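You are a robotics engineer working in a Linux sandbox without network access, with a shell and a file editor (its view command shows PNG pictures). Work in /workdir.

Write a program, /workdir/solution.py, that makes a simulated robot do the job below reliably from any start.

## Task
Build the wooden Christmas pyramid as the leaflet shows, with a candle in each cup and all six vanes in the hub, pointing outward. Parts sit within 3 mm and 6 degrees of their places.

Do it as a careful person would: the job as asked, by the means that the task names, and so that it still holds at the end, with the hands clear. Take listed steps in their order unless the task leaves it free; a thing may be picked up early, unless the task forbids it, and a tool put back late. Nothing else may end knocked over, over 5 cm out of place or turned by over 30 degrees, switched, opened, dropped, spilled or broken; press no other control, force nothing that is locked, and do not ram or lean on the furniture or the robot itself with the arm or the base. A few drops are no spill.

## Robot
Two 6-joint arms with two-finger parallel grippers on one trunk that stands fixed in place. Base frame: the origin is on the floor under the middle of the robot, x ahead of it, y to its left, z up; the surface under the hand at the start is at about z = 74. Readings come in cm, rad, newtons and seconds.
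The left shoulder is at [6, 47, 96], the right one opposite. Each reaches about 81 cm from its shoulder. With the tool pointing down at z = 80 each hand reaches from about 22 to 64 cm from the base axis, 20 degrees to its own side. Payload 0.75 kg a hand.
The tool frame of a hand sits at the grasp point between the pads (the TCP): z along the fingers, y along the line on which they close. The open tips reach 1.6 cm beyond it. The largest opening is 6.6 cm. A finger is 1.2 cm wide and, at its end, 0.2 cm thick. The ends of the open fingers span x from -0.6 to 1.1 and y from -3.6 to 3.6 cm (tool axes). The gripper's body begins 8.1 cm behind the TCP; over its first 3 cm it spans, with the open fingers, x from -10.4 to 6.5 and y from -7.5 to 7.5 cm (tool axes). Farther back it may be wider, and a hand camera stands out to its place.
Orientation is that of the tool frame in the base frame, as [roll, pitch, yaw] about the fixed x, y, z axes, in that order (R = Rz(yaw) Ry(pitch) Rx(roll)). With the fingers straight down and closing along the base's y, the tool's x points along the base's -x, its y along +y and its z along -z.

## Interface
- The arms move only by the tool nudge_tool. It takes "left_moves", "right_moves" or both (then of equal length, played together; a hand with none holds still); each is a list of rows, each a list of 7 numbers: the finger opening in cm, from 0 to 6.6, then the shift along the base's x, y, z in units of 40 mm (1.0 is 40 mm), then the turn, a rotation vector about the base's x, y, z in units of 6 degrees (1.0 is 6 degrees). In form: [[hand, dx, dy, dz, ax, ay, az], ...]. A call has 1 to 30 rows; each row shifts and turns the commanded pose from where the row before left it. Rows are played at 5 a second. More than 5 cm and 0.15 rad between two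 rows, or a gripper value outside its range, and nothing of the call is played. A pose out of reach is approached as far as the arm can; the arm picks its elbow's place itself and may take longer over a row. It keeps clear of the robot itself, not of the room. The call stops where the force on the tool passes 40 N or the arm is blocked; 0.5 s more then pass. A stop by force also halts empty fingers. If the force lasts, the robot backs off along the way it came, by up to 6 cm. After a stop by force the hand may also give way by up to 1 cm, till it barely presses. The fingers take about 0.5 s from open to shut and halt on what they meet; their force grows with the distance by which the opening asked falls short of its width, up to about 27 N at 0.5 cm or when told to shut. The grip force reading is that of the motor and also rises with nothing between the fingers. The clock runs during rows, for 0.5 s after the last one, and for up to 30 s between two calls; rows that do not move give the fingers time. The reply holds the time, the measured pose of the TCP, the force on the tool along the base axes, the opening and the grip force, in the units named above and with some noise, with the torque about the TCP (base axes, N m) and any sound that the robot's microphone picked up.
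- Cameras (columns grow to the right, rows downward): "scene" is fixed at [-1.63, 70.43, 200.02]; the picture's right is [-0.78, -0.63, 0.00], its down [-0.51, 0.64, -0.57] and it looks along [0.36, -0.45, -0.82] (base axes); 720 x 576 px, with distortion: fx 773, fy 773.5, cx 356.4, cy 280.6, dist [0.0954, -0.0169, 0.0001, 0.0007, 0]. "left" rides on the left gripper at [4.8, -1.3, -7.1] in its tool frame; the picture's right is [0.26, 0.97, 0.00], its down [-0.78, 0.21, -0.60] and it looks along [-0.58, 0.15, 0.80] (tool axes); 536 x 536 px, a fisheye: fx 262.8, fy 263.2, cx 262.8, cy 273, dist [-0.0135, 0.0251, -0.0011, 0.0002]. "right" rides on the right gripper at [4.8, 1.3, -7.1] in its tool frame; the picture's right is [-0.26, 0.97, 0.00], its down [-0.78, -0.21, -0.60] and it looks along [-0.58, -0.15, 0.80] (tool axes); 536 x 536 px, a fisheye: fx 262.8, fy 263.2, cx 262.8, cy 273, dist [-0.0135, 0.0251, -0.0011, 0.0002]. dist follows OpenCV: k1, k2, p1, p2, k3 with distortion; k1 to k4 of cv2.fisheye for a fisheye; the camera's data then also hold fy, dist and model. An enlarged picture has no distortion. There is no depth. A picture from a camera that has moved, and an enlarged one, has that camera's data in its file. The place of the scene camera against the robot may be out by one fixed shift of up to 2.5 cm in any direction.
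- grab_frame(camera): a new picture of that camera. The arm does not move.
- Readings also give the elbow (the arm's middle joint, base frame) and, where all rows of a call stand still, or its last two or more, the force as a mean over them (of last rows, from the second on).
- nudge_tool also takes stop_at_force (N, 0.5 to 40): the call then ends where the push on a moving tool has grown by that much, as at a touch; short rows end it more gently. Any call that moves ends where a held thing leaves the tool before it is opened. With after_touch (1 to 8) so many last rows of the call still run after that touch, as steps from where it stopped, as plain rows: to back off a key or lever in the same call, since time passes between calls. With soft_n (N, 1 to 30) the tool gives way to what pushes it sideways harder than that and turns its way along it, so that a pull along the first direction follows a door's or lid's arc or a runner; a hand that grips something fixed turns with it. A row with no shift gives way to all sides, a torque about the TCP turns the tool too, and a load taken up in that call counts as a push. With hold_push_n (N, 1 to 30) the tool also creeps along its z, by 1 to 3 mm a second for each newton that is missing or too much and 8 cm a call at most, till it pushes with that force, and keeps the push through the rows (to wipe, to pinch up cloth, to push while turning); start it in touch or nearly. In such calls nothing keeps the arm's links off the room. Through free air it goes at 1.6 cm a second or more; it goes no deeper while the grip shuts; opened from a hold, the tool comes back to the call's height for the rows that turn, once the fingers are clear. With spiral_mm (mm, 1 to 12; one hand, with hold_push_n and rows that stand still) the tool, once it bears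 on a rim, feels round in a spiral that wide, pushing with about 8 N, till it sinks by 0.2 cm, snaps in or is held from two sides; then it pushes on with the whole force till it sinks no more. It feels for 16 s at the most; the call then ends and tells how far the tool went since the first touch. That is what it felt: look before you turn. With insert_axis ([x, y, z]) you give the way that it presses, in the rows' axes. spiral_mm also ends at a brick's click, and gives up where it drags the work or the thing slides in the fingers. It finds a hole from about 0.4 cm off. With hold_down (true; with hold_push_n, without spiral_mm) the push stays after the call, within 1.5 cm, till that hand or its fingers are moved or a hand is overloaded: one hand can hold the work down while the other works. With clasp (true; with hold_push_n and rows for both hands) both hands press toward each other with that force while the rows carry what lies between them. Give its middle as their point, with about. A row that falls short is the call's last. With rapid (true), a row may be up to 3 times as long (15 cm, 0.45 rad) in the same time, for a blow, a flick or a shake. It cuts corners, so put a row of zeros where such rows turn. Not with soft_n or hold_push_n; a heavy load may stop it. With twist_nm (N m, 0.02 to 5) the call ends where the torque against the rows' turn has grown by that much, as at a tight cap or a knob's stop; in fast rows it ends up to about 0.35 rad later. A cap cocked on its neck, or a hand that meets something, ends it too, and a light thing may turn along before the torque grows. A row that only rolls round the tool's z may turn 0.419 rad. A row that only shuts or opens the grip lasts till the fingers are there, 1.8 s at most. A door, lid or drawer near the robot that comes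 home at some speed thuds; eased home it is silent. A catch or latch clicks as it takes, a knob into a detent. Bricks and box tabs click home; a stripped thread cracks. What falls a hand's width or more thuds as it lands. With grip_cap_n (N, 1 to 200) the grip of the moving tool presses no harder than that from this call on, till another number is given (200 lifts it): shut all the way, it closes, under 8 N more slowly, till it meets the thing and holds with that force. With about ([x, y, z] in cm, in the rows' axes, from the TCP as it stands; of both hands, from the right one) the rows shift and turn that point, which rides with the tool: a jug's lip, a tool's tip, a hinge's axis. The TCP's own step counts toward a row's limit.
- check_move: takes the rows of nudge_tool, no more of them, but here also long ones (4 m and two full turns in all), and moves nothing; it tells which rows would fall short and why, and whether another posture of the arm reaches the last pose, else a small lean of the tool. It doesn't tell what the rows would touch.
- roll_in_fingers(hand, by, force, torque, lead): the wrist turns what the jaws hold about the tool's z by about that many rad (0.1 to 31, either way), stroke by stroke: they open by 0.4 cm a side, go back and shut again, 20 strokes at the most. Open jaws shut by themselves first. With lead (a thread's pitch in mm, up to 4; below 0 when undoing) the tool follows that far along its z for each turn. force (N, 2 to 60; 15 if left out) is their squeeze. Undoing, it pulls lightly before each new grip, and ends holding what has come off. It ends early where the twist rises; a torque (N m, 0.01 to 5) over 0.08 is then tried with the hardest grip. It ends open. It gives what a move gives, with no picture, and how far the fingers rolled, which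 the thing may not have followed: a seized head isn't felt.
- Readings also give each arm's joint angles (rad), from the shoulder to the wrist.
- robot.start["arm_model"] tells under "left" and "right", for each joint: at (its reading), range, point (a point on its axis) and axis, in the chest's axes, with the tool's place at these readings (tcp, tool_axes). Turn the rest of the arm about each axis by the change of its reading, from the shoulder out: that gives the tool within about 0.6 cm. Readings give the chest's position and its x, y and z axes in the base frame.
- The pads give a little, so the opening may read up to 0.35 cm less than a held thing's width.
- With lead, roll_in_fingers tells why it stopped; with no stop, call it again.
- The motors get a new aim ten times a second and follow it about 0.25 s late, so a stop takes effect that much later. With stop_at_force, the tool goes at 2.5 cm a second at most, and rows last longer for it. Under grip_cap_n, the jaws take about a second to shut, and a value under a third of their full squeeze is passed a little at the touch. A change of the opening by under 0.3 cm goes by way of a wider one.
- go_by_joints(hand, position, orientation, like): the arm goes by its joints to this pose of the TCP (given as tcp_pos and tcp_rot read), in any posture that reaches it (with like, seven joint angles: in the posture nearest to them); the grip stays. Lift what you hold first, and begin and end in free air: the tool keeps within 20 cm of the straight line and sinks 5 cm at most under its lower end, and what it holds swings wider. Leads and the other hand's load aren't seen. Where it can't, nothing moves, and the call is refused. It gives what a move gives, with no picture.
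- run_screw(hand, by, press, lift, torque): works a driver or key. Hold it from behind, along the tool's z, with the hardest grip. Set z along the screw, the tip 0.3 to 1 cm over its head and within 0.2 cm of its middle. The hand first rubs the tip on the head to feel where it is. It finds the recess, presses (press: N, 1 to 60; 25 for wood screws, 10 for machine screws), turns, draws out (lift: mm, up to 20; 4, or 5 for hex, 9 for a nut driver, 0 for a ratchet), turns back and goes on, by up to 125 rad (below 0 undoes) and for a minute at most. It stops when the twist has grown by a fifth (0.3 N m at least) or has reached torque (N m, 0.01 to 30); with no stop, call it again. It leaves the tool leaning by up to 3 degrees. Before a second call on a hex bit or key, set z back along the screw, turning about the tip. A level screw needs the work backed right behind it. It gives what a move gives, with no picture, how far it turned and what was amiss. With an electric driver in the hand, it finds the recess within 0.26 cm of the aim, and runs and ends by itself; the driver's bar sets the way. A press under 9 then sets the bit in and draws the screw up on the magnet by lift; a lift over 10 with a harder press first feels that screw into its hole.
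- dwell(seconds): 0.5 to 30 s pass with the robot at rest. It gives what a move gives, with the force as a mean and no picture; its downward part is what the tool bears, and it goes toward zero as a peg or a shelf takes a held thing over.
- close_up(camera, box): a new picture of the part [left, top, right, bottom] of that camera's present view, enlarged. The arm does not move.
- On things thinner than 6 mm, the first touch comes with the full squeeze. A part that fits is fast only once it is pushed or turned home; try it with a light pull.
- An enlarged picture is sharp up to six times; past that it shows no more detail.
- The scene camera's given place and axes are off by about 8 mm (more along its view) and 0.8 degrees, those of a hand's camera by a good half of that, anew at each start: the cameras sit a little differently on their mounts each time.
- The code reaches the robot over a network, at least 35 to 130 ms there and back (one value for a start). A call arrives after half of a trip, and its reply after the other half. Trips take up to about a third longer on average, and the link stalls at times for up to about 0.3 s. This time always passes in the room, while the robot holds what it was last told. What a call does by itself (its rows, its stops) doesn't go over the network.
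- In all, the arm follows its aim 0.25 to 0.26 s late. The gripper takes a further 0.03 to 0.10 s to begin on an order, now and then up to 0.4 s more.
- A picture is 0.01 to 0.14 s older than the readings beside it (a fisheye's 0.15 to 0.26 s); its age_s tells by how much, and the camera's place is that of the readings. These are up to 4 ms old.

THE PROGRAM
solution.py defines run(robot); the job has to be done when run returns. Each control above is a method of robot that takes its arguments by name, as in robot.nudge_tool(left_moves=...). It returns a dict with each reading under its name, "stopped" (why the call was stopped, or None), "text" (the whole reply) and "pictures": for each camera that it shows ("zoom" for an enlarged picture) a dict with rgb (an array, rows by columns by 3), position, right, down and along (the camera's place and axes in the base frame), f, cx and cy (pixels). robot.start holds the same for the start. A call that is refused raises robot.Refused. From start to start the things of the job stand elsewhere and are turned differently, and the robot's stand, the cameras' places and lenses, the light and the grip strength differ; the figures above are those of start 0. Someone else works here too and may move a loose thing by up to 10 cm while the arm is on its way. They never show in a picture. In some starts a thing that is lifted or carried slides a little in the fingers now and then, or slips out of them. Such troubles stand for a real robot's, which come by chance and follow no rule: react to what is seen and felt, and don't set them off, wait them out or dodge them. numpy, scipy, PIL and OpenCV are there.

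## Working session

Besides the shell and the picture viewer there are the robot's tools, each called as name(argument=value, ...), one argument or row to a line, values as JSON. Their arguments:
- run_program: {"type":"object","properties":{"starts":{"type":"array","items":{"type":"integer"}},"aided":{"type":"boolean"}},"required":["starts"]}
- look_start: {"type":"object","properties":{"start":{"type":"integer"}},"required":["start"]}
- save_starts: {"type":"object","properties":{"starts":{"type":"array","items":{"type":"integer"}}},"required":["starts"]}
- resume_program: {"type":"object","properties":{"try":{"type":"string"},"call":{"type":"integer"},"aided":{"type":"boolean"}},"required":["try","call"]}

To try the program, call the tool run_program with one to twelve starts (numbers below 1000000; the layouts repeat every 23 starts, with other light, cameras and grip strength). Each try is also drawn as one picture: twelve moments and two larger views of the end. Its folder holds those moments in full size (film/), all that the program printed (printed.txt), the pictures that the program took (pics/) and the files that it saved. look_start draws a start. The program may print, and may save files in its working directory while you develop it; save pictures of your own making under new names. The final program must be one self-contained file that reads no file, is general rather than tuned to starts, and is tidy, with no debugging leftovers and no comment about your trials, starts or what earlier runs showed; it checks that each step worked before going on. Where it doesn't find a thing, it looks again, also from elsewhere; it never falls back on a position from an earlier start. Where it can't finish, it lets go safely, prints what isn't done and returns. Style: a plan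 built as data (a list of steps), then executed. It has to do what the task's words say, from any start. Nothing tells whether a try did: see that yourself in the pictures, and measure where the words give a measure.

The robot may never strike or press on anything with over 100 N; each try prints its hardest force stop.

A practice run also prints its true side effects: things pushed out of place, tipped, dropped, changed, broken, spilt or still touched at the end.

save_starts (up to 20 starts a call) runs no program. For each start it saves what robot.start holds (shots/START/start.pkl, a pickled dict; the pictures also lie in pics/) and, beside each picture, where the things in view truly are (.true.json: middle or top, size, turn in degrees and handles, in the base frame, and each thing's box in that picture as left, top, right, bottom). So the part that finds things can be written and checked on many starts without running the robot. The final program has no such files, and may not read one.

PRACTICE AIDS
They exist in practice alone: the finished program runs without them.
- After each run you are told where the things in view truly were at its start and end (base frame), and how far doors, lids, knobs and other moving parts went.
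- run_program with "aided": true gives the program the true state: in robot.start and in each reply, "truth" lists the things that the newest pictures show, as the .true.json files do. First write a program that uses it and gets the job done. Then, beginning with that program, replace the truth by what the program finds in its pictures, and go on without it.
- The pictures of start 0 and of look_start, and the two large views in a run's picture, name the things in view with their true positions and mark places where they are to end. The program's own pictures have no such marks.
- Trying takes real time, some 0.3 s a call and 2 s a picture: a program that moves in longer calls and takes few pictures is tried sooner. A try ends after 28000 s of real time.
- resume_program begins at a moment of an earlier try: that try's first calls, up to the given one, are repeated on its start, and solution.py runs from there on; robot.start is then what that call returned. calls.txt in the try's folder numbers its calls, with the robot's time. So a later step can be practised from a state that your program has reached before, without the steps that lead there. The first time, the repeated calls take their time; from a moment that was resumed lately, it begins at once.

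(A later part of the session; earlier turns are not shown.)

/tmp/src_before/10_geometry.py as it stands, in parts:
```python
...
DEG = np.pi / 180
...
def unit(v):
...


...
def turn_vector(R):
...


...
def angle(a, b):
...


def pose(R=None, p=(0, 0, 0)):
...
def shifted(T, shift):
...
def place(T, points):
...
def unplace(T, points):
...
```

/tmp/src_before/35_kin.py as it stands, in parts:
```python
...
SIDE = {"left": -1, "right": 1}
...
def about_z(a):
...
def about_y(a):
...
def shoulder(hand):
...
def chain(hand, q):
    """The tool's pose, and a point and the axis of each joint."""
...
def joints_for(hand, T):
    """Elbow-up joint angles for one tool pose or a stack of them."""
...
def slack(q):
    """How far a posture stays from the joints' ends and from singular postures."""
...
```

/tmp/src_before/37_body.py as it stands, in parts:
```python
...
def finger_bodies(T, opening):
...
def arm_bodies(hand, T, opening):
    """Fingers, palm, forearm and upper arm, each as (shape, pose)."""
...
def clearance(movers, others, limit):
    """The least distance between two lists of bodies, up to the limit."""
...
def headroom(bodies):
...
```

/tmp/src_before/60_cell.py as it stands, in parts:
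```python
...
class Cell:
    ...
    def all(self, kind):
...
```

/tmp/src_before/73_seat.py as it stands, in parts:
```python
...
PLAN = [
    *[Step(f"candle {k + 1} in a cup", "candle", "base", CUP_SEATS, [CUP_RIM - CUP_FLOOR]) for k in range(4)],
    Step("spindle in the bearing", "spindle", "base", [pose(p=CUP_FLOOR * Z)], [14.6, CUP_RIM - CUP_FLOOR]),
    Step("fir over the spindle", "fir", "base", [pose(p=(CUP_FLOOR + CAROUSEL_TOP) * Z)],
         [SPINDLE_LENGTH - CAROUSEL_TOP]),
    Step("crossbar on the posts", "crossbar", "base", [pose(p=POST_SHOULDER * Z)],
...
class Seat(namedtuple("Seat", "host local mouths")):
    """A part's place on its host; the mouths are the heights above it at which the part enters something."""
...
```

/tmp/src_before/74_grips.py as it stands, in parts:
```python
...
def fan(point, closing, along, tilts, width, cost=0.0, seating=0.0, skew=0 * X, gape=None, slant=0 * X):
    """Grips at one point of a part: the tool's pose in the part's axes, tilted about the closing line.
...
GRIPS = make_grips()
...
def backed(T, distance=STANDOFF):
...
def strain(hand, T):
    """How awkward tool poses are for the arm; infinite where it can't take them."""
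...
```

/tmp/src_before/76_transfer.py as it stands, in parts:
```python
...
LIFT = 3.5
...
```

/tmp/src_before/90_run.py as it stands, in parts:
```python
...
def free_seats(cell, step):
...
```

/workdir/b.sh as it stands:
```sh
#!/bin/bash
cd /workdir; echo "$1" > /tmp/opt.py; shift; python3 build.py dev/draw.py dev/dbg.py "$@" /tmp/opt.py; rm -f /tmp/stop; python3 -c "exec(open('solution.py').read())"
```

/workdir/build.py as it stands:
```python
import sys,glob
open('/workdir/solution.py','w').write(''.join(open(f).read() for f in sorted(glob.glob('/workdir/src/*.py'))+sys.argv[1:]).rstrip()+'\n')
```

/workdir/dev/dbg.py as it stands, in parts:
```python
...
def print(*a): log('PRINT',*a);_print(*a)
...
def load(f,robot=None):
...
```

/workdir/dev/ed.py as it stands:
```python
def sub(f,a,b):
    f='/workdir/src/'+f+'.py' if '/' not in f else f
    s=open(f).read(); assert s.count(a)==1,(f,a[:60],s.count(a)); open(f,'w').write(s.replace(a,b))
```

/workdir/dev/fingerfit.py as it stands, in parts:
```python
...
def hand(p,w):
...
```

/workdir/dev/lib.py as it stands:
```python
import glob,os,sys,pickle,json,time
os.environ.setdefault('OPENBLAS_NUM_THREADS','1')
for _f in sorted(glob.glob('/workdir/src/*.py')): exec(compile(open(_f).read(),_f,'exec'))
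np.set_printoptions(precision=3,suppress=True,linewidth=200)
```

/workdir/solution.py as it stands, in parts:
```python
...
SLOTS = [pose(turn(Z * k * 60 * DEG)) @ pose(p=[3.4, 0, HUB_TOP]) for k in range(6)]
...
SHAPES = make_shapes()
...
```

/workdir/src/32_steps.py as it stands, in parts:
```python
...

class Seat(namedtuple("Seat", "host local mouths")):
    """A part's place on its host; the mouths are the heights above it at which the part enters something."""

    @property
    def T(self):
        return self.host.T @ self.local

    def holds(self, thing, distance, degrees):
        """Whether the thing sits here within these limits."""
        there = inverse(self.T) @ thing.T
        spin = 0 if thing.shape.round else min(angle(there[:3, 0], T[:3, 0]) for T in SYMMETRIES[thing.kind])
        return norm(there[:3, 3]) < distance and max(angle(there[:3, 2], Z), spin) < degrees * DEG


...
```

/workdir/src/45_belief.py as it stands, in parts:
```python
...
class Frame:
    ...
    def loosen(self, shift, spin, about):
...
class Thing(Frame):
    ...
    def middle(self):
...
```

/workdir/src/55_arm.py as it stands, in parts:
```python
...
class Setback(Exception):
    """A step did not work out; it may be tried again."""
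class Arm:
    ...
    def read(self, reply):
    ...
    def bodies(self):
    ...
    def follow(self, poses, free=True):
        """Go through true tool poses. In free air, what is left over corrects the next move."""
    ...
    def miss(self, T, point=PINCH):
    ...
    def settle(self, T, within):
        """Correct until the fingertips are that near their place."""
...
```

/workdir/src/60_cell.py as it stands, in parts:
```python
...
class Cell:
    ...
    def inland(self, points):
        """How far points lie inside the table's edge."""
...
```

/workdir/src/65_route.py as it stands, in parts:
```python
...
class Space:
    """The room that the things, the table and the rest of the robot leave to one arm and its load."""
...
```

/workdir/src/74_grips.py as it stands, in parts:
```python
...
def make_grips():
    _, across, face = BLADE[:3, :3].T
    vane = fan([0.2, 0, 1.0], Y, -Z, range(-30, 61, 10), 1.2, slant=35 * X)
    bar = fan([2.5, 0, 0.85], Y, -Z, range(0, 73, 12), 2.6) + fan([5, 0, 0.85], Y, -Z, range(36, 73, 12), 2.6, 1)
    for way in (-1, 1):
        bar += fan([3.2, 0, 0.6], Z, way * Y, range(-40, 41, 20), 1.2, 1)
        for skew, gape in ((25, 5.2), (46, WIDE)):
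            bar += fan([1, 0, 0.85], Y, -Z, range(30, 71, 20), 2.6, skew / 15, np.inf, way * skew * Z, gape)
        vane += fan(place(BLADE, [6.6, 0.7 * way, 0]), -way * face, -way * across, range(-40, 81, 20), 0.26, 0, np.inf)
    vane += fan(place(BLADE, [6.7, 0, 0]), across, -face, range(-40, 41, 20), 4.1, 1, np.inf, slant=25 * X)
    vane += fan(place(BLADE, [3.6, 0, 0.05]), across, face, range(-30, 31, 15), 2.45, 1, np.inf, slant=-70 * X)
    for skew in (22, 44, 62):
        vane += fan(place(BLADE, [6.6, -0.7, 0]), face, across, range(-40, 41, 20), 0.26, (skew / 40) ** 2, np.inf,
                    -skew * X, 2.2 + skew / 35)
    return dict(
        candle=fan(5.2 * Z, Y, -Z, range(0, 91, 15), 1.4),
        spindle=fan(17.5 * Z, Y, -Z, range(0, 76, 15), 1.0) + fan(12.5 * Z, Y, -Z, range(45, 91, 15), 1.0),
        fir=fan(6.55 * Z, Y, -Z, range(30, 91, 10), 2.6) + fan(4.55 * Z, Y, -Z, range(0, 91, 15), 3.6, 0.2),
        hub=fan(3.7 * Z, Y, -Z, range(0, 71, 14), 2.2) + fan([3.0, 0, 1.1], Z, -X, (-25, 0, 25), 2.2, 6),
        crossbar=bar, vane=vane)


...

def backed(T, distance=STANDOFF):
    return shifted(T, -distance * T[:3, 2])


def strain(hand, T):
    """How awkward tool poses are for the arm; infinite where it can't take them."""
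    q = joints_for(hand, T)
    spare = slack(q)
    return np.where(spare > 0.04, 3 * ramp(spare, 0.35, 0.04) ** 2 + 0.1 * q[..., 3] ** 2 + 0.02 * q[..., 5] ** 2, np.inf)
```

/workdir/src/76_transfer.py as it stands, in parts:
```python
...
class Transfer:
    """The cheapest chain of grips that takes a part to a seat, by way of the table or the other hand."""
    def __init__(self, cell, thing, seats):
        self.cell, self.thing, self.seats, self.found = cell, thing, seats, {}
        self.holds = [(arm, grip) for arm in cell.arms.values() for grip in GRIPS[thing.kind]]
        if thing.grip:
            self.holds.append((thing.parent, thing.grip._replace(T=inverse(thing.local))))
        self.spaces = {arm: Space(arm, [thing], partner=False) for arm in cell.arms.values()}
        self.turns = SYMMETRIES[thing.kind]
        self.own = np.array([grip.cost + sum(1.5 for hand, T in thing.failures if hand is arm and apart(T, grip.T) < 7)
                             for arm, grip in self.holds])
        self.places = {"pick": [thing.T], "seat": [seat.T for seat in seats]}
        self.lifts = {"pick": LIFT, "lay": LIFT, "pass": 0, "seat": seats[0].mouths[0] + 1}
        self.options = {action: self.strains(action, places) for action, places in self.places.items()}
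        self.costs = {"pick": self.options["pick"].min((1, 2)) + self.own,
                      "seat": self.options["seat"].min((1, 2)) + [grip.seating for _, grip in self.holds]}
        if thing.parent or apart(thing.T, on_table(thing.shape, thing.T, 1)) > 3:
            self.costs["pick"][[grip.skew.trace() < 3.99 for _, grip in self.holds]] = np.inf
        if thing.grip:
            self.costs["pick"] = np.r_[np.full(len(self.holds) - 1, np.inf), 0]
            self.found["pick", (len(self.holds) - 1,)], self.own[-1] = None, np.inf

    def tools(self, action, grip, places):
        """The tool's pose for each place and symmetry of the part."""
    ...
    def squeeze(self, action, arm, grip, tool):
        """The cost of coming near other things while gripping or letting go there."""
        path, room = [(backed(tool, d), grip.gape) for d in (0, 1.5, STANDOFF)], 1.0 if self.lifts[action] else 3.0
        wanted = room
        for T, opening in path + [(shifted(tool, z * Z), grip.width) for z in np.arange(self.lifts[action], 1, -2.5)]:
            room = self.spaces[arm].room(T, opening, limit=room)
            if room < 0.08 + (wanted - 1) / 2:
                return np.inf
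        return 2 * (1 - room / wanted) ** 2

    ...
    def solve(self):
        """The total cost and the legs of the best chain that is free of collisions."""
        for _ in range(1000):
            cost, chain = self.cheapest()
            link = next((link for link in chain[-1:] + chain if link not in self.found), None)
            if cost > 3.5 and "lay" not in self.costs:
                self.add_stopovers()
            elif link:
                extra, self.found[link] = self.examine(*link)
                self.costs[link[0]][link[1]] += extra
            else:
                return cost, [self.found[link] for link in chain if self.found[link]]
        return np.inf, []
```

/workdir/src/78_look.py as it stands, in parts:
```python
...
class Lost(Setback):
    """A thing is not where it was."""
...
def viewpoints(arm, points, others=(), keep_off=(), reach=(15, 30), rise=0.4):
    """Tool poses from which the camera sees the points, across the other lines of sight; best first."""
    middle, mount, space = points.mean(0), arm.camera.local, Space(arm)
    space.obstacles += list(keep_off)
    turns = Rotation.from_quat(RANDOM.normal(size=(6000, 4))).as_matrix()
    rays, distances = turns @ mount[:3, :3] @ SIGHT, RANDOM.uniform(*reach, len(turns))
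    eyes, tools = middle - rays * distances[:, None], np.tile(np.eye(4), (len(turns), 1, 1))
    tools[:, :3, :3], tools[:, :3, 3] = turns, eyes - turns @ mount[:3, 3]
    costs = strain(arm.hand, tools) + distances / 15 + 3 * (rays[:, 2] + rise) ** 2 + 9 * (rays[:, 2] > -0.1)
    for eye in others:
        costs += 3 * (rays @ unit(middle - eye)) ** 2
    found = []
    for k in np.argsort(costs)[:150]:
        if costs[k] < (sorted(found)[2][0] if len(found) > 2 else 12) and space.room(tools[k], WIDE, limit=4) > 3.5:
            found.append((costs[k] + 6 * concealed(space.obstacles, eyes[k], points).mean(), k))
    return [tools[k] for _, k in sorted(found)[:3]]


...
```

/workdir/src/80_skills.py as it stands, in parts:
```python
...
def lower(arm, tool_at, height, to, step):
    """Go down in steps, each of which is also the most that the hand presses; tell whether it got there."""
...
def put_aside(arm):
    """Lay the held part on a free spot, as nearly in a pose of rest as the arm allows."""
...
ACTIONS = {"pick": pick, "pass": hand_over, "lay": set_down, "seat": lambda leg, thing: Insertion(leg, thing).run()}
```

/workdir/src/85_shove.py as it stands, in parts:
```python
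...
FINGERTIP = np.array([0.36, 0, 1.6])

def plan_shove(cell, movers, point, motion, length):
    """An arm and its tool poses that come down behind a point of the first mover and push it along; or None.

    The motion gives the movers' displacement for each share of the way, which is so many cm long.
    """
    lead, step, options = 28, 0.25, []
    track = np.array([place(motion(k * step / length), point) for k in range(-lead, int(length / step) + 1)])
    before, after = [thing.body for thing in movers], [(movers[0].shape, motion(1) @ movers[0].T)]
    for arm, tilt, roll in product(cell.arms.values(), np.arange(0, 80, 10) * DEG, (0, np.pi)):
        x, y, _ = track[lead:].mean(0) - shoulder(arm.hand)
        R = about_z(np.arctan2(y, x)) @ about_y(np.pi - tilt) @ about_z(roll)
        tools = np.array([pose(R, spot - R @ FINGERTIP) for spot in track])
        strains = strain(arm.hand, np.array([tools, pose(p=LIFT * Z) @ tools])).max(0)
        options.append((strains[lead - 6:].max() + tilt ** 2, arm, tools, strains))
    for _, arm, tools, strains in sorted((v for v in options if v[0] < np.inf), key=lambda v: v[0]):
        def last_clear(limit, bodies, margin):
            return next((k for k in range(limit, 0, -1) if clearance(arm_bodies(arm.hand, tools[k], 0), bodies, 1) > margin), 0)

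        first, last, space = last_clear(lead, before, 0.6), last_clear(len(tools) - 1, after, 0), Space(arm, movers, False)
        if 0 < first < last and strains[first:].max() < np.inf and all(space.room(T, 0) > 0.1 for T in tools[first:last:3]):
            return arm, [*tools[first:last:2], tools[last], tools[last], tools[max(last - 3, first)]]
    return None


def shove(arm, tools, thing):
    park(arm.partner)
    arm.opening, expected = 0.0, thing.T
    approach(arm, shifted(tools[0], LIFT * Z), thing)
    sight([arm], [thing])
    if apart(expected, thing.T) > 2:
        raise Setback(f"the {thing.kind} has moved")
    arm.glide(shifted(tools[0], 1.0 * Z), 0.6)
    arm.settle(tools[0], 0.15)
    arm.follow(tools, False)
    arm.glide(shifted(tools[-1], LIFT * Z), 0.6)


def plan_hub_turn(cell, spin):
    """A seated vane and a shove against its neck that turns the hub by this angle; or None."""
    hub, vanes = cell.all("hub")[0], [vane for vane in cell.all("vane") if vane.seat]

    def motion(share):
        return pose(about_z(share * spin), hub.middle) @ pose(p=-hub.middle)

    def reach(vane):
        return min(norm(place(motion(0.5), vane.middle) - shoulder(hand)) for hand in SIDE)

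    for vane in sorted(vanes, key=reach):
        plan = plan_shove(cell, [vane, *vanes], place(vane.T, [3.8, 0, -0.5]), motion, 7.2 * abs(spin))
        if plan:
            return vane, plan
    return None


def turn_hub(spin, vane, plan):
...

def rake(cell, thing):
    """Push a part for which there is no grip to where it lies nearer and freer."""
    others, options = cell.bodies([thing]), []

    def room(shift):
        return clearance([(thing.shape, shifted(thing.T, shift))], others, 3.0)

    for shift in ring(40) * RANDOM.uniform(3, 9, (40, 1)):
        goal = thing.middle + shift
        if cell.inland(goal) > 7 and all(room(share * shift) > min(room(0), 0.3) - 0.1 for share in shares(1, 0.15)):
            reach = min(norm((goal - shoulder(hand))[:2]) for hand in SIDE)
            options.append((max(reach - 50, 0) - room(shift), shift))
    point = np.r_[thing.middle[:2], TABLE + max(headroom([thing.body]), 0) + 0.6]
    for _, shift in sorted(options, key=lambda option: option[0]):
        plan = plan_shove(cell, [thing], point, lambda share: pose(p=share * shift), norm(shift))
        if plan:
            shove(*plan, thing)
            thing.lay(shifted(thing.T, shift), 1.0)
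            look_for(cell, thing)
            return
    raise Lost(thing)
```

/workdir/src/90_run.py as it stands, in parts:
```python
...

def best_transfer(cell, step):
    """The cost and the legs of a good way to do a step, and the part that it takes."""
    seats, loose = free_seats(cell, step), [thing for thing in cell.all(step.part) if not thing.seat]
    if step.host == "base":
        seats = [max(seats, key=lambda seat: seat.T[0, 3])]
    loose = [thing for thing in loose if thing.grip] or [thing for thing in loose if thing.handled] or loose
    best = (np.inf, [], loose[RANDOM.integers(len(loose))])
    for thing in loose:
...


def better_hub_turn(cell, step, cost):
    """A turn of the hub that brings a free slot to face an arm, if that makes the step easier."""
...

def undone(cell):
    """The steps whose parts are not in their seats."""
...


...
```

```bash
cd /workdir; rm -f .gitignore; mkdir -p bak; cp -r src bak/src_a; cat > dev/plan.py <<'E'
exec(open('/workdir/dev/lib.py').read())
class Fake:
    def __init__(s,start): s.start=start
def gname(t,l):
    return f"{l.action[:3]}{l.arm.hand[0].upper()}{l.grip.width}/{angle(l.tool[:3,2],-Z)/DEG:.0f}{'^' if l.tool[2,0]>0.1 else ''}"+('~%.0f'%(norm(turn_vector(l.grip.skew[:3,:3]))/DEG) if l.action=='pick' and l.grip.skew.trace()<3.99 else '')
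def world(st):
    W,table=pickle.load(open(f'/workdir/dev/world{st}.pkl','rb'))
    cell=Cell(Fake(pickle.load(open('/workdir/shots/0/start.pkl','rb'))));cell.table=table
    for k,T in W:
        t=next(t for t in cell.kit if t.kind==k and not t.found);t.local=T;t.found=True
    return cell
if __name__=='__main__':
  def shove(arm,tools,thing): out.append(f"shove{arm.hand[0].upper()}/{angle(tools[0][:3,2],-Z)/DEG:.0f} {(tools[-1][:3,3]-tools[0][:3,3])[:2].round()}")
  def look_for(*a): pass
  def sight(*a): pass
  for st in sys.argv[1:]:
    cell=world(st);t0=time.time();b=cell.all('base')[0].T;out=[]
    for n in range(30):
        if not undone(cell): break
        step=undone(cell)[0];cost,legs,t=best_transfer(cell,step)
        h=step.host=='hub' and cost>2.5 and better_hub_turn(cell,step,cost)
        if h: out.append('turn %.0f'%(h[0]/DEG));turn_hub(*h);continue
        if not legs:
            try: rake(cell,t);continue
            except Lost: out.append('!!NO RAKE '+t.kind);break
        if cost>2.5 or t.kind=='vane': out.append(f"{t.kind[:3]} {cost:.1f} "+' '.join(gname(t,l) for l in legs))
        s=legs[-1].taker;t.parent,t.local,t.seat=s.host,s.local,s
    print(st,len(undone(cell)),'%.0fs'%(time.time()-t0),' | '.join(out))
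E
(python3 dev/det.py 0 1 2 3 4 > /tmp/a.txt 2>&1; python3 dev/plan.py 2 3 >> /tmp/a.txt 2>&1) & python3 dev/det.py 6 8 13 14 19 2>&1 | cut -c1-260;  python3 dev/plan.py 13 19; wait; cut -c1-900 /tmp/a.txt
```

```text
6 [ 0.31 -0.27 -0.  ] bas 65/1 lea 85/nan fir 69/2 cro 85/3 spi 84/4 rac 66/5 hol 76/1 can 87/2 can 74/1 can 83/1 can 76/1 hub 78/2 sta 92/3 van 82/3 van 81/5 van 80/3 van 79/4 van 84/1 van 61/6 13.7s []
8 [-0.29 -0.14  0.  ] bas 68/1 lea 81/nan fir 64/1 cro 89/2 spi 86/1 rac 74/3 hol 74/1 can 87/2 can 74/1 can 71/1 can 71/1 hub 74/1 sta 91/1 van 77/1 van 78/2 van 80/2 van 75/2 van 78/2 van 77/1 12.9s []
13 [0.42 0.57 0.  ] bas 60/1 lea 88/nan fir 67/1 cro 89/3 spi 76/4 rac 70/2 hol 72/2 can 87/3 can 78/1 can 71/3 can 71/2 hub 81/3 sta 91/3 van 82/2 van 82/4 van 83/2 van 71/3 van 72/3 van 70/5 25.2s [('base', 0.43), ('base', 0.38)]
14 [-0.51  0.38  0.  ] bas 71/1 lea 85/nan fir 63/3 cro 92/2 spi 84/3 rac 72/1 hol 75/2 can 85/3 can 84/3 can 59/3 can 58/3 hub 79/3 sta 81/4 van 82/3 van 77/5 van 82/3 van 83/4 van 82/2 van 76/6 11.6s []
19 [0.46 0.22 0.  ] bas 74/1 lea 88/nan fir 64/1 cro 85/2 spi 80/3 rac 68/2 hol 71/1 can 77/2 can 74/1 can 66/2 can 60/2 hub 76/2 sta 89/4 van 80/1 van 75/1 van 74/3 van 75/2 van 82/2 van 71/3 12.8s []
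Still running in the background as job /tmp/bash_jobs.1000/bbdf3e3d3dc6 (pid 4251).
```

```bash
cd /workdir; cat /tmp/bash_jobs.1000/bbdf3e3d3dc6/stdout | tail -3 | cut -c1-900; cut -c1-700 /tmp/a.txt; ps aux --sort=-%cpu | head -4 | cut -c1-160
```

```text
13 [0.42 0.57 0.  ] bas 60/1 lea 88/nan fir 67/1 cro 89/3 spi 76/4 rac 70/2 hol 72/2 can 87/3 can 78/1 can 71/3 can 71/2 hub 81/3 sta 91/3 van 82/2 van 82/4 van 83/2 van 71/3 van 72/3 van 70/5 25.2s [('base', 0.43), ('base', 0.38)]
14 [-0.51  0.38  0.  ] bas 71/1 lea 85/nan fir 63/3 cro 92/2 spi 84/3 rac 72/1 hol 75/2 can 85/3 can 84/3 can 59/3 can 58/3 hub 79/3 sta 81/4 van 82/3 van 77/5 van 82/3 van 83/4 van 82/2 van 76/6 11.6s []
19 [0.46 0.22 0.  ] bas 74/1 lea 88/nan fir 64/1 cro 85/2 spi 80/3 rac 68/2 hol 71/1 can 77/2 can 74/1 can 66/2 can 60/2 hub 76/2 sta 89/4 van 80/1 van 75/1 van 74/3 van 75/2 van 82/2 van 71/3 12.8s []
0 [-0.51  0.14  0.  ] bas 81/1 lea 90/nan fir 73/1 cro 93/2 spi 86/1 rac 58/1 hol 72/2 can 85/1 can 82/1 can 72/1 can 74/1 hub 80/1 sta 86/2 van 84/1 van 84/1 van 84/2 van 80/1 van 74/2 van 67/2 17.3s []
1 [-0.13 -0.32 -0.  ] bas 72/1 lea 80/nan fir 70/1 cro 74/1 spi 75/5 rac 56/0 hol 69/1 can 93/1 can 80/1 can 66/1 can 63/1 hub 77/0 van 81/1 van 77/1 van 77/1 van 78/1 van 79/1 van 68/1 27.6s [('base', 0.07), ('stand', 0.0)]
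2 [ 0.21 -0.01  0.  ] bas 67/1 lea 90/nan fir 69/1 cro 90/1 spi 83/2 rac 74/1 hol 75/1 can 87/1 can 87/1 can 86/0 can 85/1 hub 82/1 sta 90/1 van 79/0 van 79/1 van 78/1 van 78/1 van 72/1 van 78/2 11.2s []
3 [-0.67  0.1   0.  ] bas 75/1 lea 88/nan fir 68/1 cro 82/1 spi 86/3 rac 70/1 hol 76/1 can 90/1 can 74/1 can 72/1 can 60/1 hub 82/1 sta 89/2 van 78/1 van 77/1 van 79/1 van 80/2 van 78/2 van 77/2 18.1s []
4 [0.44 0.32 0.  ] bas 70/1 lea 84/nan fir 69/1 cro 90/2 spi 84/3 rac 61/2 hol 68/1 can 77/1 can 74/2 can 68/1 can 67/1 hub 80/4 sta 82/1 van 80/3 van 73/5 van 79/4 van 79/1 van 79/2 van 67/3 22.2s [('base', 0.26)]
2 8 1s can 5.0 picL1.4/75 seaL1.4/75 | !!NO RAKE crossbar
3 0 194s can 3.3 picL1.4/60^ seaL1.4/60^ | can 5.8 picL1.4/75 seaL1.4/75 | cro 6.7 picL2.6/0 pasL2.6/67 seaR2.6/72^ | hub 2.8 picR2.2/28 layR2.2/28 seaL2.2/42 | van 4.2 picR0.26/41^~22 pasR0.26/54 seaL1.2/30 | van 4.7 picR0.26/47^ pasR0.26/41 seaL1.2/40^ | turn 70 | shoveL/20 [-4. -7.] | van 4.2 picR0.26/46 pasR0.26/26 seaL1.2/20 | turn 60 | shoveL/20 [-3. -7.] | van 5.1 picR0.26/14~44 pasR0.26/75^ seaL1.2/30 | turn 60 | shoveL/20 [-3. -7.] | van 6.1 picR1.2/2 layR1.2/43 pasR0.26/81 seaL1.2/20 | turn 60 | shoveL/20 [-3. -7.] | van 6.1 picR1.2/2 layR1.2/43 pasR0.26/79 seaL1.2/20
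USER       PID %CPU %MEM    VSZ   RSS TTY      STAT START   TIME COMMAND
root         1  0.3  0.3  66344 13868 ?        S<Ll 12:49   0:29 /process_api --firecracker-init --addr 0.0.0.0:2024 --max-ws-buffer-size 32768 --block-local-co
```

```bash
cd /workdir; kill -- -$(cat /tmp/bash_jobs.1000/bbdf3e3d3dc6/pid); cat > /tmp/p.py <<'E'
__name__='x'
exec(open('/workdir/dev/plan.py').read())
import cProfile,pstats
def prep(st):
    cell=world(st)
    for step in PLAN[:8]:
        s=free_seats(cell,step)[0];t=[t for t in cell.all(step.part) if not t.seat][0];t.parent,t.local,t.seat=s.host,s.local,s
    return cell
pr=cProfile.Profile()
for st in sys.argv[1:]:
    cell=prep(st)
    for t in cell.all('vane'):
        t0=time.time();pr.enable();P=Transfer(cell,t,free_seats(cell,PLAN[8]));c,legs=P.solve();pr.disable()
        print(st,t.middle.round(),'%.1f'%c,' '.join(gname(t,l) for l in legs),Counter(k[0] for k in P.found),'%.1fs'%(time.time()-t0),flush=True)
pstats.Stats(pr).sort_stats('cumtime').print_stats(14)
E
timeout 300 python3 /tmp/p.py 13 3 2>&1 | cut -c1-170
```

```text
13 [ 36. -17.  75.] 6.1 picR0.26/27^~22 pasR0.26/65 seaL1.2/40 Counter({'pass': 18, 'pick': 16, 'seat': 6}) 1.0s
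13 [ 47. -44.  75.] 5.4 picR0.26/27~22 pasR0.26/81^ seaL1.2/40^ Counter({'pass': 40, 'pick': 17, 'seat': 9}) 1.8s
13 [ 48. -27.  75.] 6.0 picR0.26/24~22 pasR0.26/69 seaL1.2/40 Counter({'pass': 49, 'pick': 29, 'lay': 24, 'seat': 9}) 2.8s
13 [ 65. -38.  75.] 5.9 picR0.26/46 pasR0.26/55 seaL1.2/40 Counter({'pass': 30, 'pick': 8, 'seat': 6}) 1.4s
13 [ 55. -41.  75.] 5.6 picR0.26/41^~22 pasR0.26/29 seaL1.2/40^ Counter({'pass': 72, 'pick': 21, 'lay': 10, 'seat': 8}) 2.3s
13 [ 41. -57.  75.] 5.7 picR0.26/46^ pasR0.26/72 seaL1.2/40^ Counter({'pass': 31, 'pick': 18, 'seat': 9}) 1.4s
3 [44. -6. 77.] 6.1 picR1.2/2 layR1.2/43 pasR0.26/30 seaL1.2/30 Counter({'lay': 31, 'pick': 11, 'seat': 8, 'pass': 1}) 1.1s
3 [ 44. -11.  77.] 6.2 picR1.2/2 layR1.2/43 pasR0.26/44 seaL1.2/30 Counter({'lay': 36, 'pick': 11, 'seat': 8, 'pass': 1}) 1.5s
3 [ 47. -25.  75.] 4.3 picR0.26/41^~22 pasR0.26/62 seaL1.2/20 Counter({'seat': 8, 'pick': 5, 'pass': 3}) 0.7s
3 [ 60. -36.  75.] 4.0 picR0.26/47^ pasR0.26/60 seaL1.2/30 Counter({'seat': 8, 'pick': 1, 'pass': 1}) 0.7s
3 [ 46. -44.  75.] 4.0 picR0.26/46 pasR0.26/49 seaL1.2/30 Counter({'seat': 8, 'pick': 2, 'pass': 1}) 0.7s
3 [ 56. -13.  75.] 5.1 picR0.26/14^~44 pasR0.26/43 seaL1.2/30 Counter({'seat': 7, 'pick': 4, 'pass': 1}) 0.6s
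         8255714 function calls (8254874 primitive calls) in 16.005 seconds

   Ordered by: cumulative time
   List reduced from 178 to 14 due to restriction <14>

   ncalls  tottime  percall  cumtime  percall filename:lineno(function)
       12    0.020    0.002   14.817    1.235 /workdir/src/76_transfer.py:133(solve)
      586    0.049    0.000    8.665    0.015 /workdir/src/76_transfer.py:96(examine)
     2751    0.056    0.000    7.148    0.003 /workdir/src/76_transfer.py:85(best)
     2026    0.036    0.000    7.008    0.003 /workdir/src/76_transfer.py:75(squeeze)
     5629    0.074    0.000    6.908    0.001 /workdir/src/65_route.py:11(room)
       60    0.215    0.004    5.810    0.097 /workdir/src/76_transfer.py:46(strains)
       12    0.200    0.017    5.405    0.450 /workdir/src/76_transfer.py:55(add_stopovers)
     6419    0.319    0.000    4.940    0.001 /workdir/src/37_body.py:47(clearance)
    18969    2.452    0.000    4.884    0.000 /workdir/src/35_kin.py:46(joints_for)
    11760    0.215    0.000    4.616    0.000 /workdir/src/74_grips.py:54(strain)
     7209    0.100    0.000    3.093    0.000 /workdir/src/37_body.py:37(arm_bodies)
    61408    0.255    0.000    3.080    0.000 /workdir/src/20_shape.py:147(distance)
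   238217    2.587    0.000    2.587    0.000 {method 'reduce' of 'numpy.ufunc' objects}
    88306    0.762    0.000    2.475    0.000 /workdir/src/20_shape.py:138(beyond)
```

```bash
cd /workdir; cat > /tmp/p2.py <<'E'
__name__='x'
exec(open('/workdir/dev/plan.py').read())
H=pose(p=[45,20,93]);V=SHAPES['vane']
for g in GRIPS['vane']:
    if g.seating==0:
        T=H@SLOTS[0]@g.T;r=[]
        for others in ([(SHAPES['hub'],H)],[(V,H@S) for S in SLOTS[1:]],[(V,H@SLOTS[0])]):
            r.append(min(clearance(arm_bodies('left',backed(T,d),g.gape)[:3],others,2) for d in (0,1.5,3)))
        print(round(np.arcsin(-g.T[0,2])/DEG),g.T[1,1].round(),np.round(r,2),end='; ')
cell=world(2);t=cell.all('crossbar')[0]
print();print(t.middle,t.T[:3,0],cell.inland(t.middle),[(u.kind,u.middle.round(),round(clearance([t.body],[u.body],9),1)) for u in cell.things if norm(u.middle-t.middle)<30])
for tilt in range(40,90,5):
  for d in (0,1,2,3,4):
    o=unit((t.middle-shoulder('left'))*[1,1,0]);R=about_z(np.arctan2(o[1],o[0]))@about_y(np.pi-tilt*DEG)@about_z(np.pi)
    T=pose(R,t.middle+d*o-R@FINGERTIP);R2=R@about_z(np.pi);T2=pose(R2,t.middle+d*o-R2@FINGERTIP)
    if d==2: print(tilt,joints_for('left',T2),headroom(arm_bodies('left',T2,0)[:3]))
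E
python3 /tmp/p2.py
```

```text
-30 1.0 [0.47 0.23 0.77]; -30 -1.0 [0.51 0.05 0.74]; -20 1.0 [0.46 0.37 0.8 ]; -20 -1.0 [0.49 0.22 0.8 ]; -10 1.0 [0.56 0.54 0.77]; -10 -1.0 [0.56 0.44 0.75]; 0 1.0 [0.7  0.7  0.82]; 0 -1.0 [0.7  0.64 0.79]; 10 1.0 [0.62 0.83 0.8 ]; 10 -1.0 [0.61 0.8  0.83]; 20 1.0 [0.52 0.93 0.8 ]; 20 -1.0 [0.52 0.93 0.81]; 30 1.0 [0.45 1.   0.77]; 30 -1.0 [0.41 1.01 0.79]; 40 1.0 [0.43 0.95 0.77]; 40 -1.0 [0.33 1.04 0.78]; 50 1.0 [0.45 0.93 0.58]; 50 -1.0 [0.39 0.98 0.63]; 60 1.0 [0.44 0.95 0.24]; 60 -1.0 [ 0.38  1.02 -0.16]; 
[76.216 36.827 74.601] [-0.012 -1.    -0.   ] 27.462938551750483 [('base', array([57., 16., 83.]), np.float64(7.7)), ('leaflet', array([90., 16., 87.]), np.float64(5.8)), ('fir', array([60., 37., 78.]), 9), ('crossbar', array([76., 37., 75.]), np.float64(-0.0)), ('stand', array([59., 51., 75.]), 9)]
40 [ 0.144  1.269  0.568 -0.     0.607  0.   ] 0.2727505955133722
45 [ 0.144  1.2    0.753 -0.     0.403  0.   ] 0.23994781804836407
50 [ 0.144  1.166  0.876 -0.     0.227  0.   ] 0.20988961046283805
55 [ 0.144  1.151  0.964 -0.     0.067  0.   ] 0.02855988931096931
60 [ 0.144  1.15   1.028 -3.142  0.084 -3.142] -0.876631323918275
65 [ 0.144  1.161  1.072 -3.142  0.226 -3.142] -1.7705801257887828
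70 [ 0.144  1.183  1.097 -3.142  0.359 -3.142] -2.646483026137261
75 [ 0.144  1.214  1.104 -3.142  0.485 -3.142] -3.497673875007422
80 [ 0.144  1.253  1.094 -3.142  0.602 -3.142] -4.317674596076287
85 [ 0.144  1.3    1.066 -3.142  0.709 -3.142] -5.100244488726531
```

```bash
cd /workdir; python3 - <<'E'
import pickle,json,numpy as np
s=pickle.load(open('shots/2/start.pkl','rb'));m=s['arm_model']['left']
print([j['range'] for j in (m['joints'] if 'joints' in m else m)] if not isinstance(m,dict) or 'joints' in m else m)
for n in list(range(23))+[25]:
    tr=json.load(open(f'shots/{n}/pics/000_scene.true.json'))
    o=[]
    for t in (tr if isinstance(tr,list) else tr['things']):
        c=np.array(t['centre']);d=min([c[:2]-[6,47],c[:2]-[6,-47]],key=np.linalg.norm)
        if t['name'] in('red crossbar','fan hub','fan vane','turned fir','carousel spindle') and np.linalg.norm(d)>60: o.append(f"{t['name'].split()[1][:4]} {np.linalg.norm(d):.0f}/{(t['yaw']-np.degrees(np.arctan2(d[1],d[0]))+90)%180-90:.0f}")
    print(n,*o,end=' | ')
E
```

```text
{'at': [0.68365, 0.0576, 0.0, 1.73521, 0.00017, 1.36921, 0.68155], 'range': [[-3.05433, 3.05433], [-1.81514, 1.22173], [0.0, 0.0], [0.03491, 3.10669], [-3.05433, 3.05433], [-1.8326, 2.19911], [-3.05433, 3.05433]], 'point': [[6.0, 47.0, -4.8], [6.0, 47.0, 0.0], [6.0, 47.0, 0.0], [11.95, 42.15, 29.61], [27.07, 29.83, 25.2], [34.64, 23.67, 23.0], [34.47, 23.8, 12.53]], 'axis': [[0.0, 0.0, -1.0], [0.6317, 0.7752, 0.0], [0.0, 0.0, 0.0], [0.6317, 0.7752, 0.0], [-0.7562, 0.6162, 0.2203], [0.6316, 0.7753, -0.0002], [0.016, -0.0128, 0.9998]], 'slides': [False, False, False, False, False, False, False], 'tcp': [34.32, 23.92, 3.03], 'tool_axes': [[-0.9999, 0.0012, 0.0152], [0.0014, 0.9999, 0.0128], [-0.0152, 0.0128, -0.9998]]}
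0 cros 63/-21 | 1 cros 62/32 hub 70/-36 | 2 cros 71/-83 hub 71/-71 vane 65/84 | 3 vane 60/-40 | 4 hub 63/-21 | 5 cros 69/13 | 6 | 7 cros 61/61 | 8 | 9 cros 69/-81 hub 63/67 | 10 hub 63/-75 | 11 cros 64/-86 vane 62/80 | 12 cros 69/-28 vane 65/65 | 13 spin 61/-16 cros 64/38 hub 61/3 | 14 cros 60/-53 hub 63/58 | 15 spin 64/-11 cros 68/-32 | 16 fir 67/-69 cros 63/30 | 17 cros 62/-77 hub 67/-41 vane 69/-26 | 18 cros 67/-11 hub 60/-0 | 19 spin 61/-48 vane 62/-83 | 20 cros 66/-63 | 21 | 22 cros 65/-72 vane 64/-48 | 25 cros 71/-83 hub 71/-71 vane 65/84 | 
```

```bash
cd /workdir; python3 - <<'E'
exec(open('dev/ed.py').read())
sub('32_steps','''class Seat(namedtuple("Seat", "host local mouths")):
    """A part's place on its host; the mouths are the heights above it at which the part enters something."""
''','''class Seat(namedtuple("Seat", "host local mouths spin", defaults=[0.0])):
    """A part's place on its host, once that is turned by spin. The mouths are the heights at which the part enters something."""
''')
sub('32_steps','return self.host.T @ self.local','return self.host.T @ pose(about_z(self.spin)) @ self.local')
sub('74_grips','''    vane = fan([0.2, 0, 1.0], Y, -Z, range(-30, 61, 10), 1.2, slant=35 * X)
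''','''    vane = fan([0.2, 0, 1.0], Y, -Z, range(-10, 51, 10), 1.2, slant=35 * X)
    vane += fan([0.2, 0, 1.0], Y, -Z, (-30, -20), 1.2, 0, np.inf, slant=35 * X)
''')
sub('74_grips','def strain(hand, T):','def strain(hand, T, least=0.04):')
sub('74_grips','np.where(spare > 0.04,','np.where(spare > least,')
sub('76_transfer','''        self.spaces = {arm: Space(arm, [thing], partner=False) for arm in cell.arms.values()}
''','''        self.spaces = {(arm, seating): Space(arm, cell.all(thing.kind) if seating and thing.kind == "vane" else [thing], False)
                       for arm in cell.arms.values() for seating in (False, True)}
''')
sub('76_transfer','self.spaces[arm].room','self.spaces[arm, action == "seat"].room')
sub('76_transfer','''        self.costs = {"pick"''','''        self.options["seat"] += [[1.5 * bool(seat.spin) + 0.5 * abs(seat.spin)] for seat in seats]
        self.costs = {"pick"''')
s=open('src/85_shove.py').read()
a,b=s.index('    lead, step, options'),s.index('def shove(')
s=s[:a]+'''    lead, step, tilts, options = 28, 0.25, np.arange(70) * DEG, []
    track = [place(motion(k * step / length), point) for k in range(-lead, int(length / step) + 1)]
    before, after = [thing.body for thing in movers], [(movers[0].shape, motion(1) @ movers[0].T)]

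    def easiest(hand, spot):
        x, y, _ = spot - shoulder(hand)
        tools = np.array([pose(about_z(np.arctan2(y, x)) @ about_y(np.pi - tilt), spot) for tilt in tilts]) @ pose(p=-FINGERTIP)
        costs = strain(hand, np.array([tools, pose(p=LIFT * Z) @ tools]), -0.02).max(0) + tilts ** 2
        costs -= slack(joints_for(hand, tools))
        return tools[costs.argmin()], costs.min()

    def last_clear(tools, bodies, margin):
        return next((k for k in range(len(tools))[::-1] if clearance(finger_bodies(tools[k], 0), bodies, 1) > margin), 0)

    for arm in cell.arms.values():
        tools, costs = zip(*(easiest(arm.hand, spot) for spot in track))
        first, last, space = last_clear(tools[:lead], before, 0.45), last_clear(tools, after, 0), Space(arm, movers, False)
        if not arm.held and 0 < first < last and all(space.room(T, 0) > 0.1 for T in tools[first:last:3]):
            options.append((max(costs[first:]), arm, [*tools[first:last:2], tools[last], tools[last], tools[max(last - 3, first)]]))
    return next((option[1:] for option in sorted(options, key=lambda option: option[0]) if option[0] < np.inf), None)


'''+s[b:]
a,b=s.index('def plan_hub_turn'),s.index('def rake(')
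s=s[:a]+'''def turned_seats(seats):
    """For each arm, the free slot that the least turn of the hub would bring to face it."""
    def facing(seat, hand):
        x, y, _ = unplace(seat.T, shoulder(hand)) + SLOTS[0][:3, 3]
        return seat._replace(spin=np.arctan2(y, x))

    nearest = [min((facing(seat, hand) for seat in seats), key=lambda seat: abs(seat.spin)) for hand in SIDE]
    return [seat for seat in nearest if abs(seat.spin) > 15 * DEG]


def turn_hub(cell, hub, spin):
    """Turn the hub by pushing against the neck of a vane that is in it."""
    def motion(share):
        return pose(about_z(share * spin), hub.middle) @ pose(p=-hub.middle)

    vanes = [vane for vane in cell.all("vane") if vane.seat]
    for vane in sorted(vanes, key=lambda vane: reach(place(motion(0.5), vane.middle))):
        plan = plan_shove(cell, [vane, *vanes], place(vane.T, [3.8, 0, -0.5]), motion, 7.2 * abs(spin))
        if plan:
            shove(*plan, vane)
            hub.local = hub.local @ pose(about_z(spin))
            hub.loosen(0, [0.02, 0.02, 0.08], hub.T)
            sight(plan[:1], [vane, hub], np.vstack([place(thing.T, thing.shape.corners) for thing in (vane, hub)]))
            return
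    raise Setback("no way to turn the hub")


'''+s[b:]
s=s.replace('''            reach = min(norm((goal - shoulder(hand))[:2]) for hand in SIDE)
            options.append((max(reach - 50, 0) - room(shift), shift))''','''            options.append((max(reach(goal) - 50, 0) - room(shift), shift))''')
s=s.replace('''def plan_shove(''','''def reach(point):
    return min(norm((point - shoulder(hand))[:2]) for hand in SIDE)


def plan_shove(''')
open('src/85_shove.py','w').write(s)
s=open('src/78_look.py').read().replace('reach=','distance=').replace('uniform(*reach','uniform(*distance');open('src/78_look.py','w').write(s)
s=open('src/90_run.py').read()
a,b=s.index('def best_transfer'),s.index('def undone(')
s=s[:a]+'''def plan_step(cell, step):
    """A part for a step, and the legs of its way if there is one."""
    seats, loose = free_seats(cell, step), [thing for thing in cell.all(step.part) if not thing.seat]
    if not seats or not loose:
        wanted = [under for thing in cell.kit if thing.kind in (step.host, step.part) for under in thing.stack]
        raise Lost(next(thing for thing in wanted if not thing.found))
    loose = [thing for thing in loose if thing.grip] or [thing for thing in loose if thing.handled] or loose
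    loose.sort(key=lambda thing: len(thing.failures) - clearance([thing.body], cell.bodies([thing]), 5.0) / 3)
    if step.host == "base":
        seats = [max(seats, key=lambda seat: seat.T[0, 3])]
    elif len(seats) < len(SLOTS) and not loose[0].grip:
        seats += turned_seats(seats)
    for thing in loose * 2:
        legs = Transfer(cell, thing, seats).solve()
        if legs:
            return thing, legs
    return loose[0], []


def advance(cell, step):
    """Do the next leg of a step."""
    thing, legs = plan_step(cell, step)
    if legs and legs[-1].taker.spin:
        turn_hub(cell, legs[-1].taker.host, np.clip(legs[-1].taker.spin, -75 * DEG, 75 * DEG))
    elif legs:
        ACTIONS[legs[0].action](legs[0], thing)
    elif thing.grip:
        put_aside(thing.parent)
    else:
        rake(cell, thing)


'''+s[b:]
open('src/90_run.py','w').write(s)
sub('76_transfer','''        """The total cost and the legs of the best chain that is free of collisions."""
        for _ in range(1000):''','''        """The legs of the best chain that is free of collisions; none if there is no such chain."""
        for _ in range(600):''')
sub('76_transfer','''                return cost, [self.found[link] for link in chain if self.found[link]]
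        return np.inf, []''','''                return [self.found[link] for link in chain if self.found[link]]
        return []''')
sub('dev/plan.py','''cost,legs,t=best_transfer(cell,step)
        h=step.host=='hub' and cost>2.5 and better_hub_turn(cell,step,cost)
        if h: out.append('turn %.0f'%(h[0]/DEG));turn_hub(*h);continue''','''t,legs=plan_step(cell,step)
        h=legs and legs[-1].taker.spin
        if h: out.append('turn %.0f'%(h/DEG));turn_hub(cell,legs[-1].taker.host,np.clip(h,-1.3,1.3));continue''')
sub('dev/plan.py','''if cost>2.5 or t.kind=='vane': out.append(f"{t.kind[:3]} {cost:.1f} "''','''if len(legs)>2 or t.kind in('vane','crossbar'): out.append(f"{t.kind[:3]} "''')
E
(timeout 250 python3 dev/plan.py 2 3 1 > /tmp/a.txt 2>&1) & timeout 250 python3 dev/plan.py 13 19 8; wait; cut -c1-900 /tmp/a.txt
```

```text
13 0 11s can picL1.4/30 layL1.4/30 seaR1.4/75 | cro picL2.6/48 seaL2.6/48 | van picR0.26/24~22 pasR0.26/81^ seaL1.2/40^ | van picR0.26/24~22 pasR0.26/57^ seaL1.2/40^ | turn 90 | shoveR/44 [ -1. -10.] | van picR0.26/40^~22 pasR0.26/64 seaL1.2/40 | turn 75 | shoveR/37 [ 2. -9.] | van picR0.26/46 pasR0.26/14 seaL1.2/40 | turn 61 | shoveR/33 [ 3. -7.] | van picR0.26/54^ pasR0.26/36 seaL1.2/40 | turn 60 | shoveR/33 [ 3. -7.] | van picR0.26/15^~44 pasR0.26/17 seaL1.2/40
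19 0 16s can picL1.4/0 layL1.4/0 seaL1.4/75 | can picL1.4/16 layL1.4/15 seaR1.4/45^ | cro picL2.6/12^ pasL2.6/61^ seaR2.6/48 | van picR0.26/23^~62 pasR0.26/40 seaL1.2/30 | turn -48 | shoveL/27 [5. 4.] | van picR0.26/24~22 pasR0.26/36^ seaL1.2/30 | turn -60 | shoveL/29 [6. 6.] | van picR0.26/23~22 pasR0.26/61 seaL1.2/30 | van picL0.26/47 pasL0.26/45^ seaR1.2/50 | turn -120 | shoveR/31 [0. 9.] | turn -46 | shoveL/27 [5. 4.] | van picR0.26/25~22 pasR0.26/98 seaL1.2/30 | van picR1.2/41^ seaR1.2/40^
8 0 26s can picL1.4/1 layL1.4/0 seaR1.4/45 | cro picL2.6/48 seaL2.6/48 | van picR0.26/48^ pasR0.26/63 seaL1.2/30 | van picR0.26/46 pasR0.26/43^ seaL1.2/50 | van picL0.26/46 pasL0.26/65 seaR1.2/20 | turn 102 | shoveR/20 [ 6. -6.] | van picR0.26/53 pasR0.26/75^ seaL1.2/40 | turn 87 | shoveR/30 [-0. -9.] | van picR0.26/27~22 pasR0.26/58^ seaL1.2/30 | turn 73 | shoveR/26 [ 2. -9.] | van picR1.2/13 layR1.2/45^ pasR0.26/53 seaL1.2/30
2 8 8s shoveL/42 [2. 4.] | !!NO RAKE crossbar
3 0 9s cro picL2.6/0 pasL2.6/55 seaR2.6/72^ | hub picR2.2/28 layR2.2/28 seaL2.2/42 | van picR0.26/47^ pasR0.26/71 seaL1.2/30 | van picR0.26/46 pasR0.26/59 seaL1.2/40 | turn 70 | shoveL/22 [-4. -7.] | van picR0.26/54^ pasR0.26/44 seaL1.2/30 | turn 60 | shoveL/21 [-3. -7.] | van picR0.26/14~44 pasR0.26/85^ seaL1.2/20 | van picR1.2/2 layR1.2/43 pasR0.26/42 seaL1.2/50^ | turn 120 | shoveL/32 [-9. -2.] | van picR1.2/2 layR1.2/43 pasR0.26/83 seaL1.2/40
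1 0 21s can picL1.4/1 layL1.4/0 seaL1.4/75 | cro picL2.6/24 seaL2.6/24 | van picR0.26/41~22 pasR0.26/73^ seaL1.2/10 | van picR0.26/6~44 pasR0.26/84 seaL1.2/20 | van picR0.26/41~22 pasR0.26/53^ seaL1.2/40^ | turn -110 | shoveL/22 [-0.  9.] | van picR2.45/5 pasR2.45/86^ seaL1.2/10^ | turn -96 | shoveL/21 [2. 9.] | van picR0.26/34^~22 pasR0.26/85 seaL1.2/10 | van picR1.2/54 seaR1.2/50
```

```bash
cd /workdir; cat > /tmp/p2.py <<'E'
__name__='x'
exec(open('/workdir/dev/plan.py').read())
cell=world(2);t=cell.all('crossbar')[0]
for dy in (0,6):
 for d in (1.5,2,2.5,3,3.5):
  o=[]
  for tilt in (42,46,50,54):
    p=t.middle+[d,dy,0];v=p-shoulder('left');R=about_z(np.arctan2(v[1],v[0]))@about_y(np.pi-tilt*DEG);T=pose(R,p-R@FINGERTIP)
    q=joints_for('left',T);o.append('%d: %.2f %.2f c%.2f h%.2f'%(tilt,q[1],q[4],clearance(finger_bodies(T,0),[t.body],1),headroom(arm_bodies('left',T,0)[:3])))
  print(dy,d,*o,sep=' | ')
E
python3 /tmp/p2.py
```

```text
0 | 1.5 | 42: 1.20 0.48 c-0.55 h0.26 | 46: 1.16 0.34 c-0.59 h0.23 | 50: 1.14 0.20 c-0.52 h0.21 | 54: 1.13 0.07 c-0.56 h0.19
0 | 2 | 42: 1.23 0.52 c-0.29 h0.26 | 46: 1.19 0.36 c-0.38 h0.23 | 50: 1.16 0.23 c-0.47 h0.21 | 54: 1.15 0.10 c-0.56 h0.19
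0 | 2.5 | 42: 1.27 0.56 c-0.11 h0.26 | 46: 1.22 0.40 c-0.15 h0.23 | 50: 1.19 0.25 c-0.26 h0.21 | 54: 1.17 0.12 c-0.37 h0.19
0 | 3 | 42: 1.32 0.61 c0.03 h0.26 | 46: 1.25 0.43 c-0.08 h0.23 | 50: 1.21 0.28 c-0.15 h0.21 | 54: 1.20 0.15 c-0.28 h0.19
0 | 3.5 | 42: 1.40 0.69 c0.27 h0.26 | 46: 1.29 0.47 c0.13 h0.23 | 50: 1.24 0.31 c0.04 h0.21 | 54: 1.22 0.17 c-0.10 h0.19
6 | 1.5 | 42: 1.17 0.45 c-0.56 h0.26 | 46: 1.14 0.31 c-0.58 h0.23 | 50: 1.12 0.17 c-0.52 h0.21 | 54: 1.11 0.05 c-0.56 h0.19
6 | 2 | 42: 1.20 0.48 c-0.30 h0.26 | 46: 1.16 0.33 c-0.38 h0.23 | 50: 1.14 0.20 c-0.47 h0.21 | 54: 1.13 0.07 c-0.56 h0.19
6 | 2.5 | 42: 1.23 0.51 c-0.13 h0.26 | 46: 1.19 0.36 c-0.15 h0.23 | 50: 1.16 0.22 c-0.26 h0.21 | 54: 1.15 0.09 c-0.38 h0.19
6 | 3 | 42: 1.26 0.55 c-0.00 h0.26 | 46: 1.21 0.39 c-0.10 h0.23 | 50: 1.18 0.25 c-0.22 h0.21 | 54: 1.17 0.12 c-0.28 h0.19
6 | 3.5 | 42: 1.31 0.60 c0.28 h0.26 | 46: 1.24 0.42 c0.13 h0.23 | 50: 1.21 0.28 c0.01 h0.21 | 54: 1.19 0.14 c-0.13 h0.19
```

```bash
cd /workdir; python3 - <<'E'
exec(open('dev/ed.py').read())
sub('85_shove','''        if not arm.held and 0 < first''','''        if not movers[0].seat:
            first = max(first, np.isfinite(costs).argmax())
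        if not arm.held and 0 < first''')
sub('85_shove','''    The motion gives the movers' displacement for each share of the way, which is so many cm long.
''','''    The motion gives the movers' displacement for each share of the way, which is so many cm long.
    Where the arm can't reach behind a loose part, the fingertips come down on its far edge and drag it.
''')
sub('85_shove','''    arm.settle(tools[0], 0.15)
    arm.follow(tools, False)
''','''    clear = lower(arm, lambda h: shifted(tools[0], h * Z), lambda: -arm.miss(tools[0])[2], 0.2, 0.35)
    arm.follow([shifted(T, 0 if clear else (-arm.miss(tools[0])[2] - 0.3) * Z) for T in tools], False)
''')
sub('85_shove','shifted(tools[0], 1.0 * Z), 0.6','shifted(tools[0], 1.3 * Z), 0.6')
E
timeout 250 python3 dev/plan.py 2; ./b.sh "D.limit=4000"
```

```text
2 0 81s shoveL/50 [-7.  1.] | cro picL2.6/30^~46 layL2.6/30^ seaL2.6/36^ | hub picR2.2/56 pasR2.2/42 seaL2.2/90 | van picR0.26/24~22 pasR0.26/77^ seaL1.2/10 | van picR0.26/24~22 pasR0.26/69^ seaL1.2/30 | van picR0.26/47^ pasR0.26/65 seaL1.2/30^ | turn 117 | shoveL/24 [-9. -3.] | van picR0.26/48~62 pasR0.26/54^ seaL1.2/20 | turn 102 | shoveL/22 [-8. -5.] | van picR0.26/46 pasR0.26/102^ seaL1.2/20 | turn 88 | shoveL/20 [-6. -7.] | van picR1.2/2 layR1.2/43 pasR0.26/75 seaL1.2/20
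```

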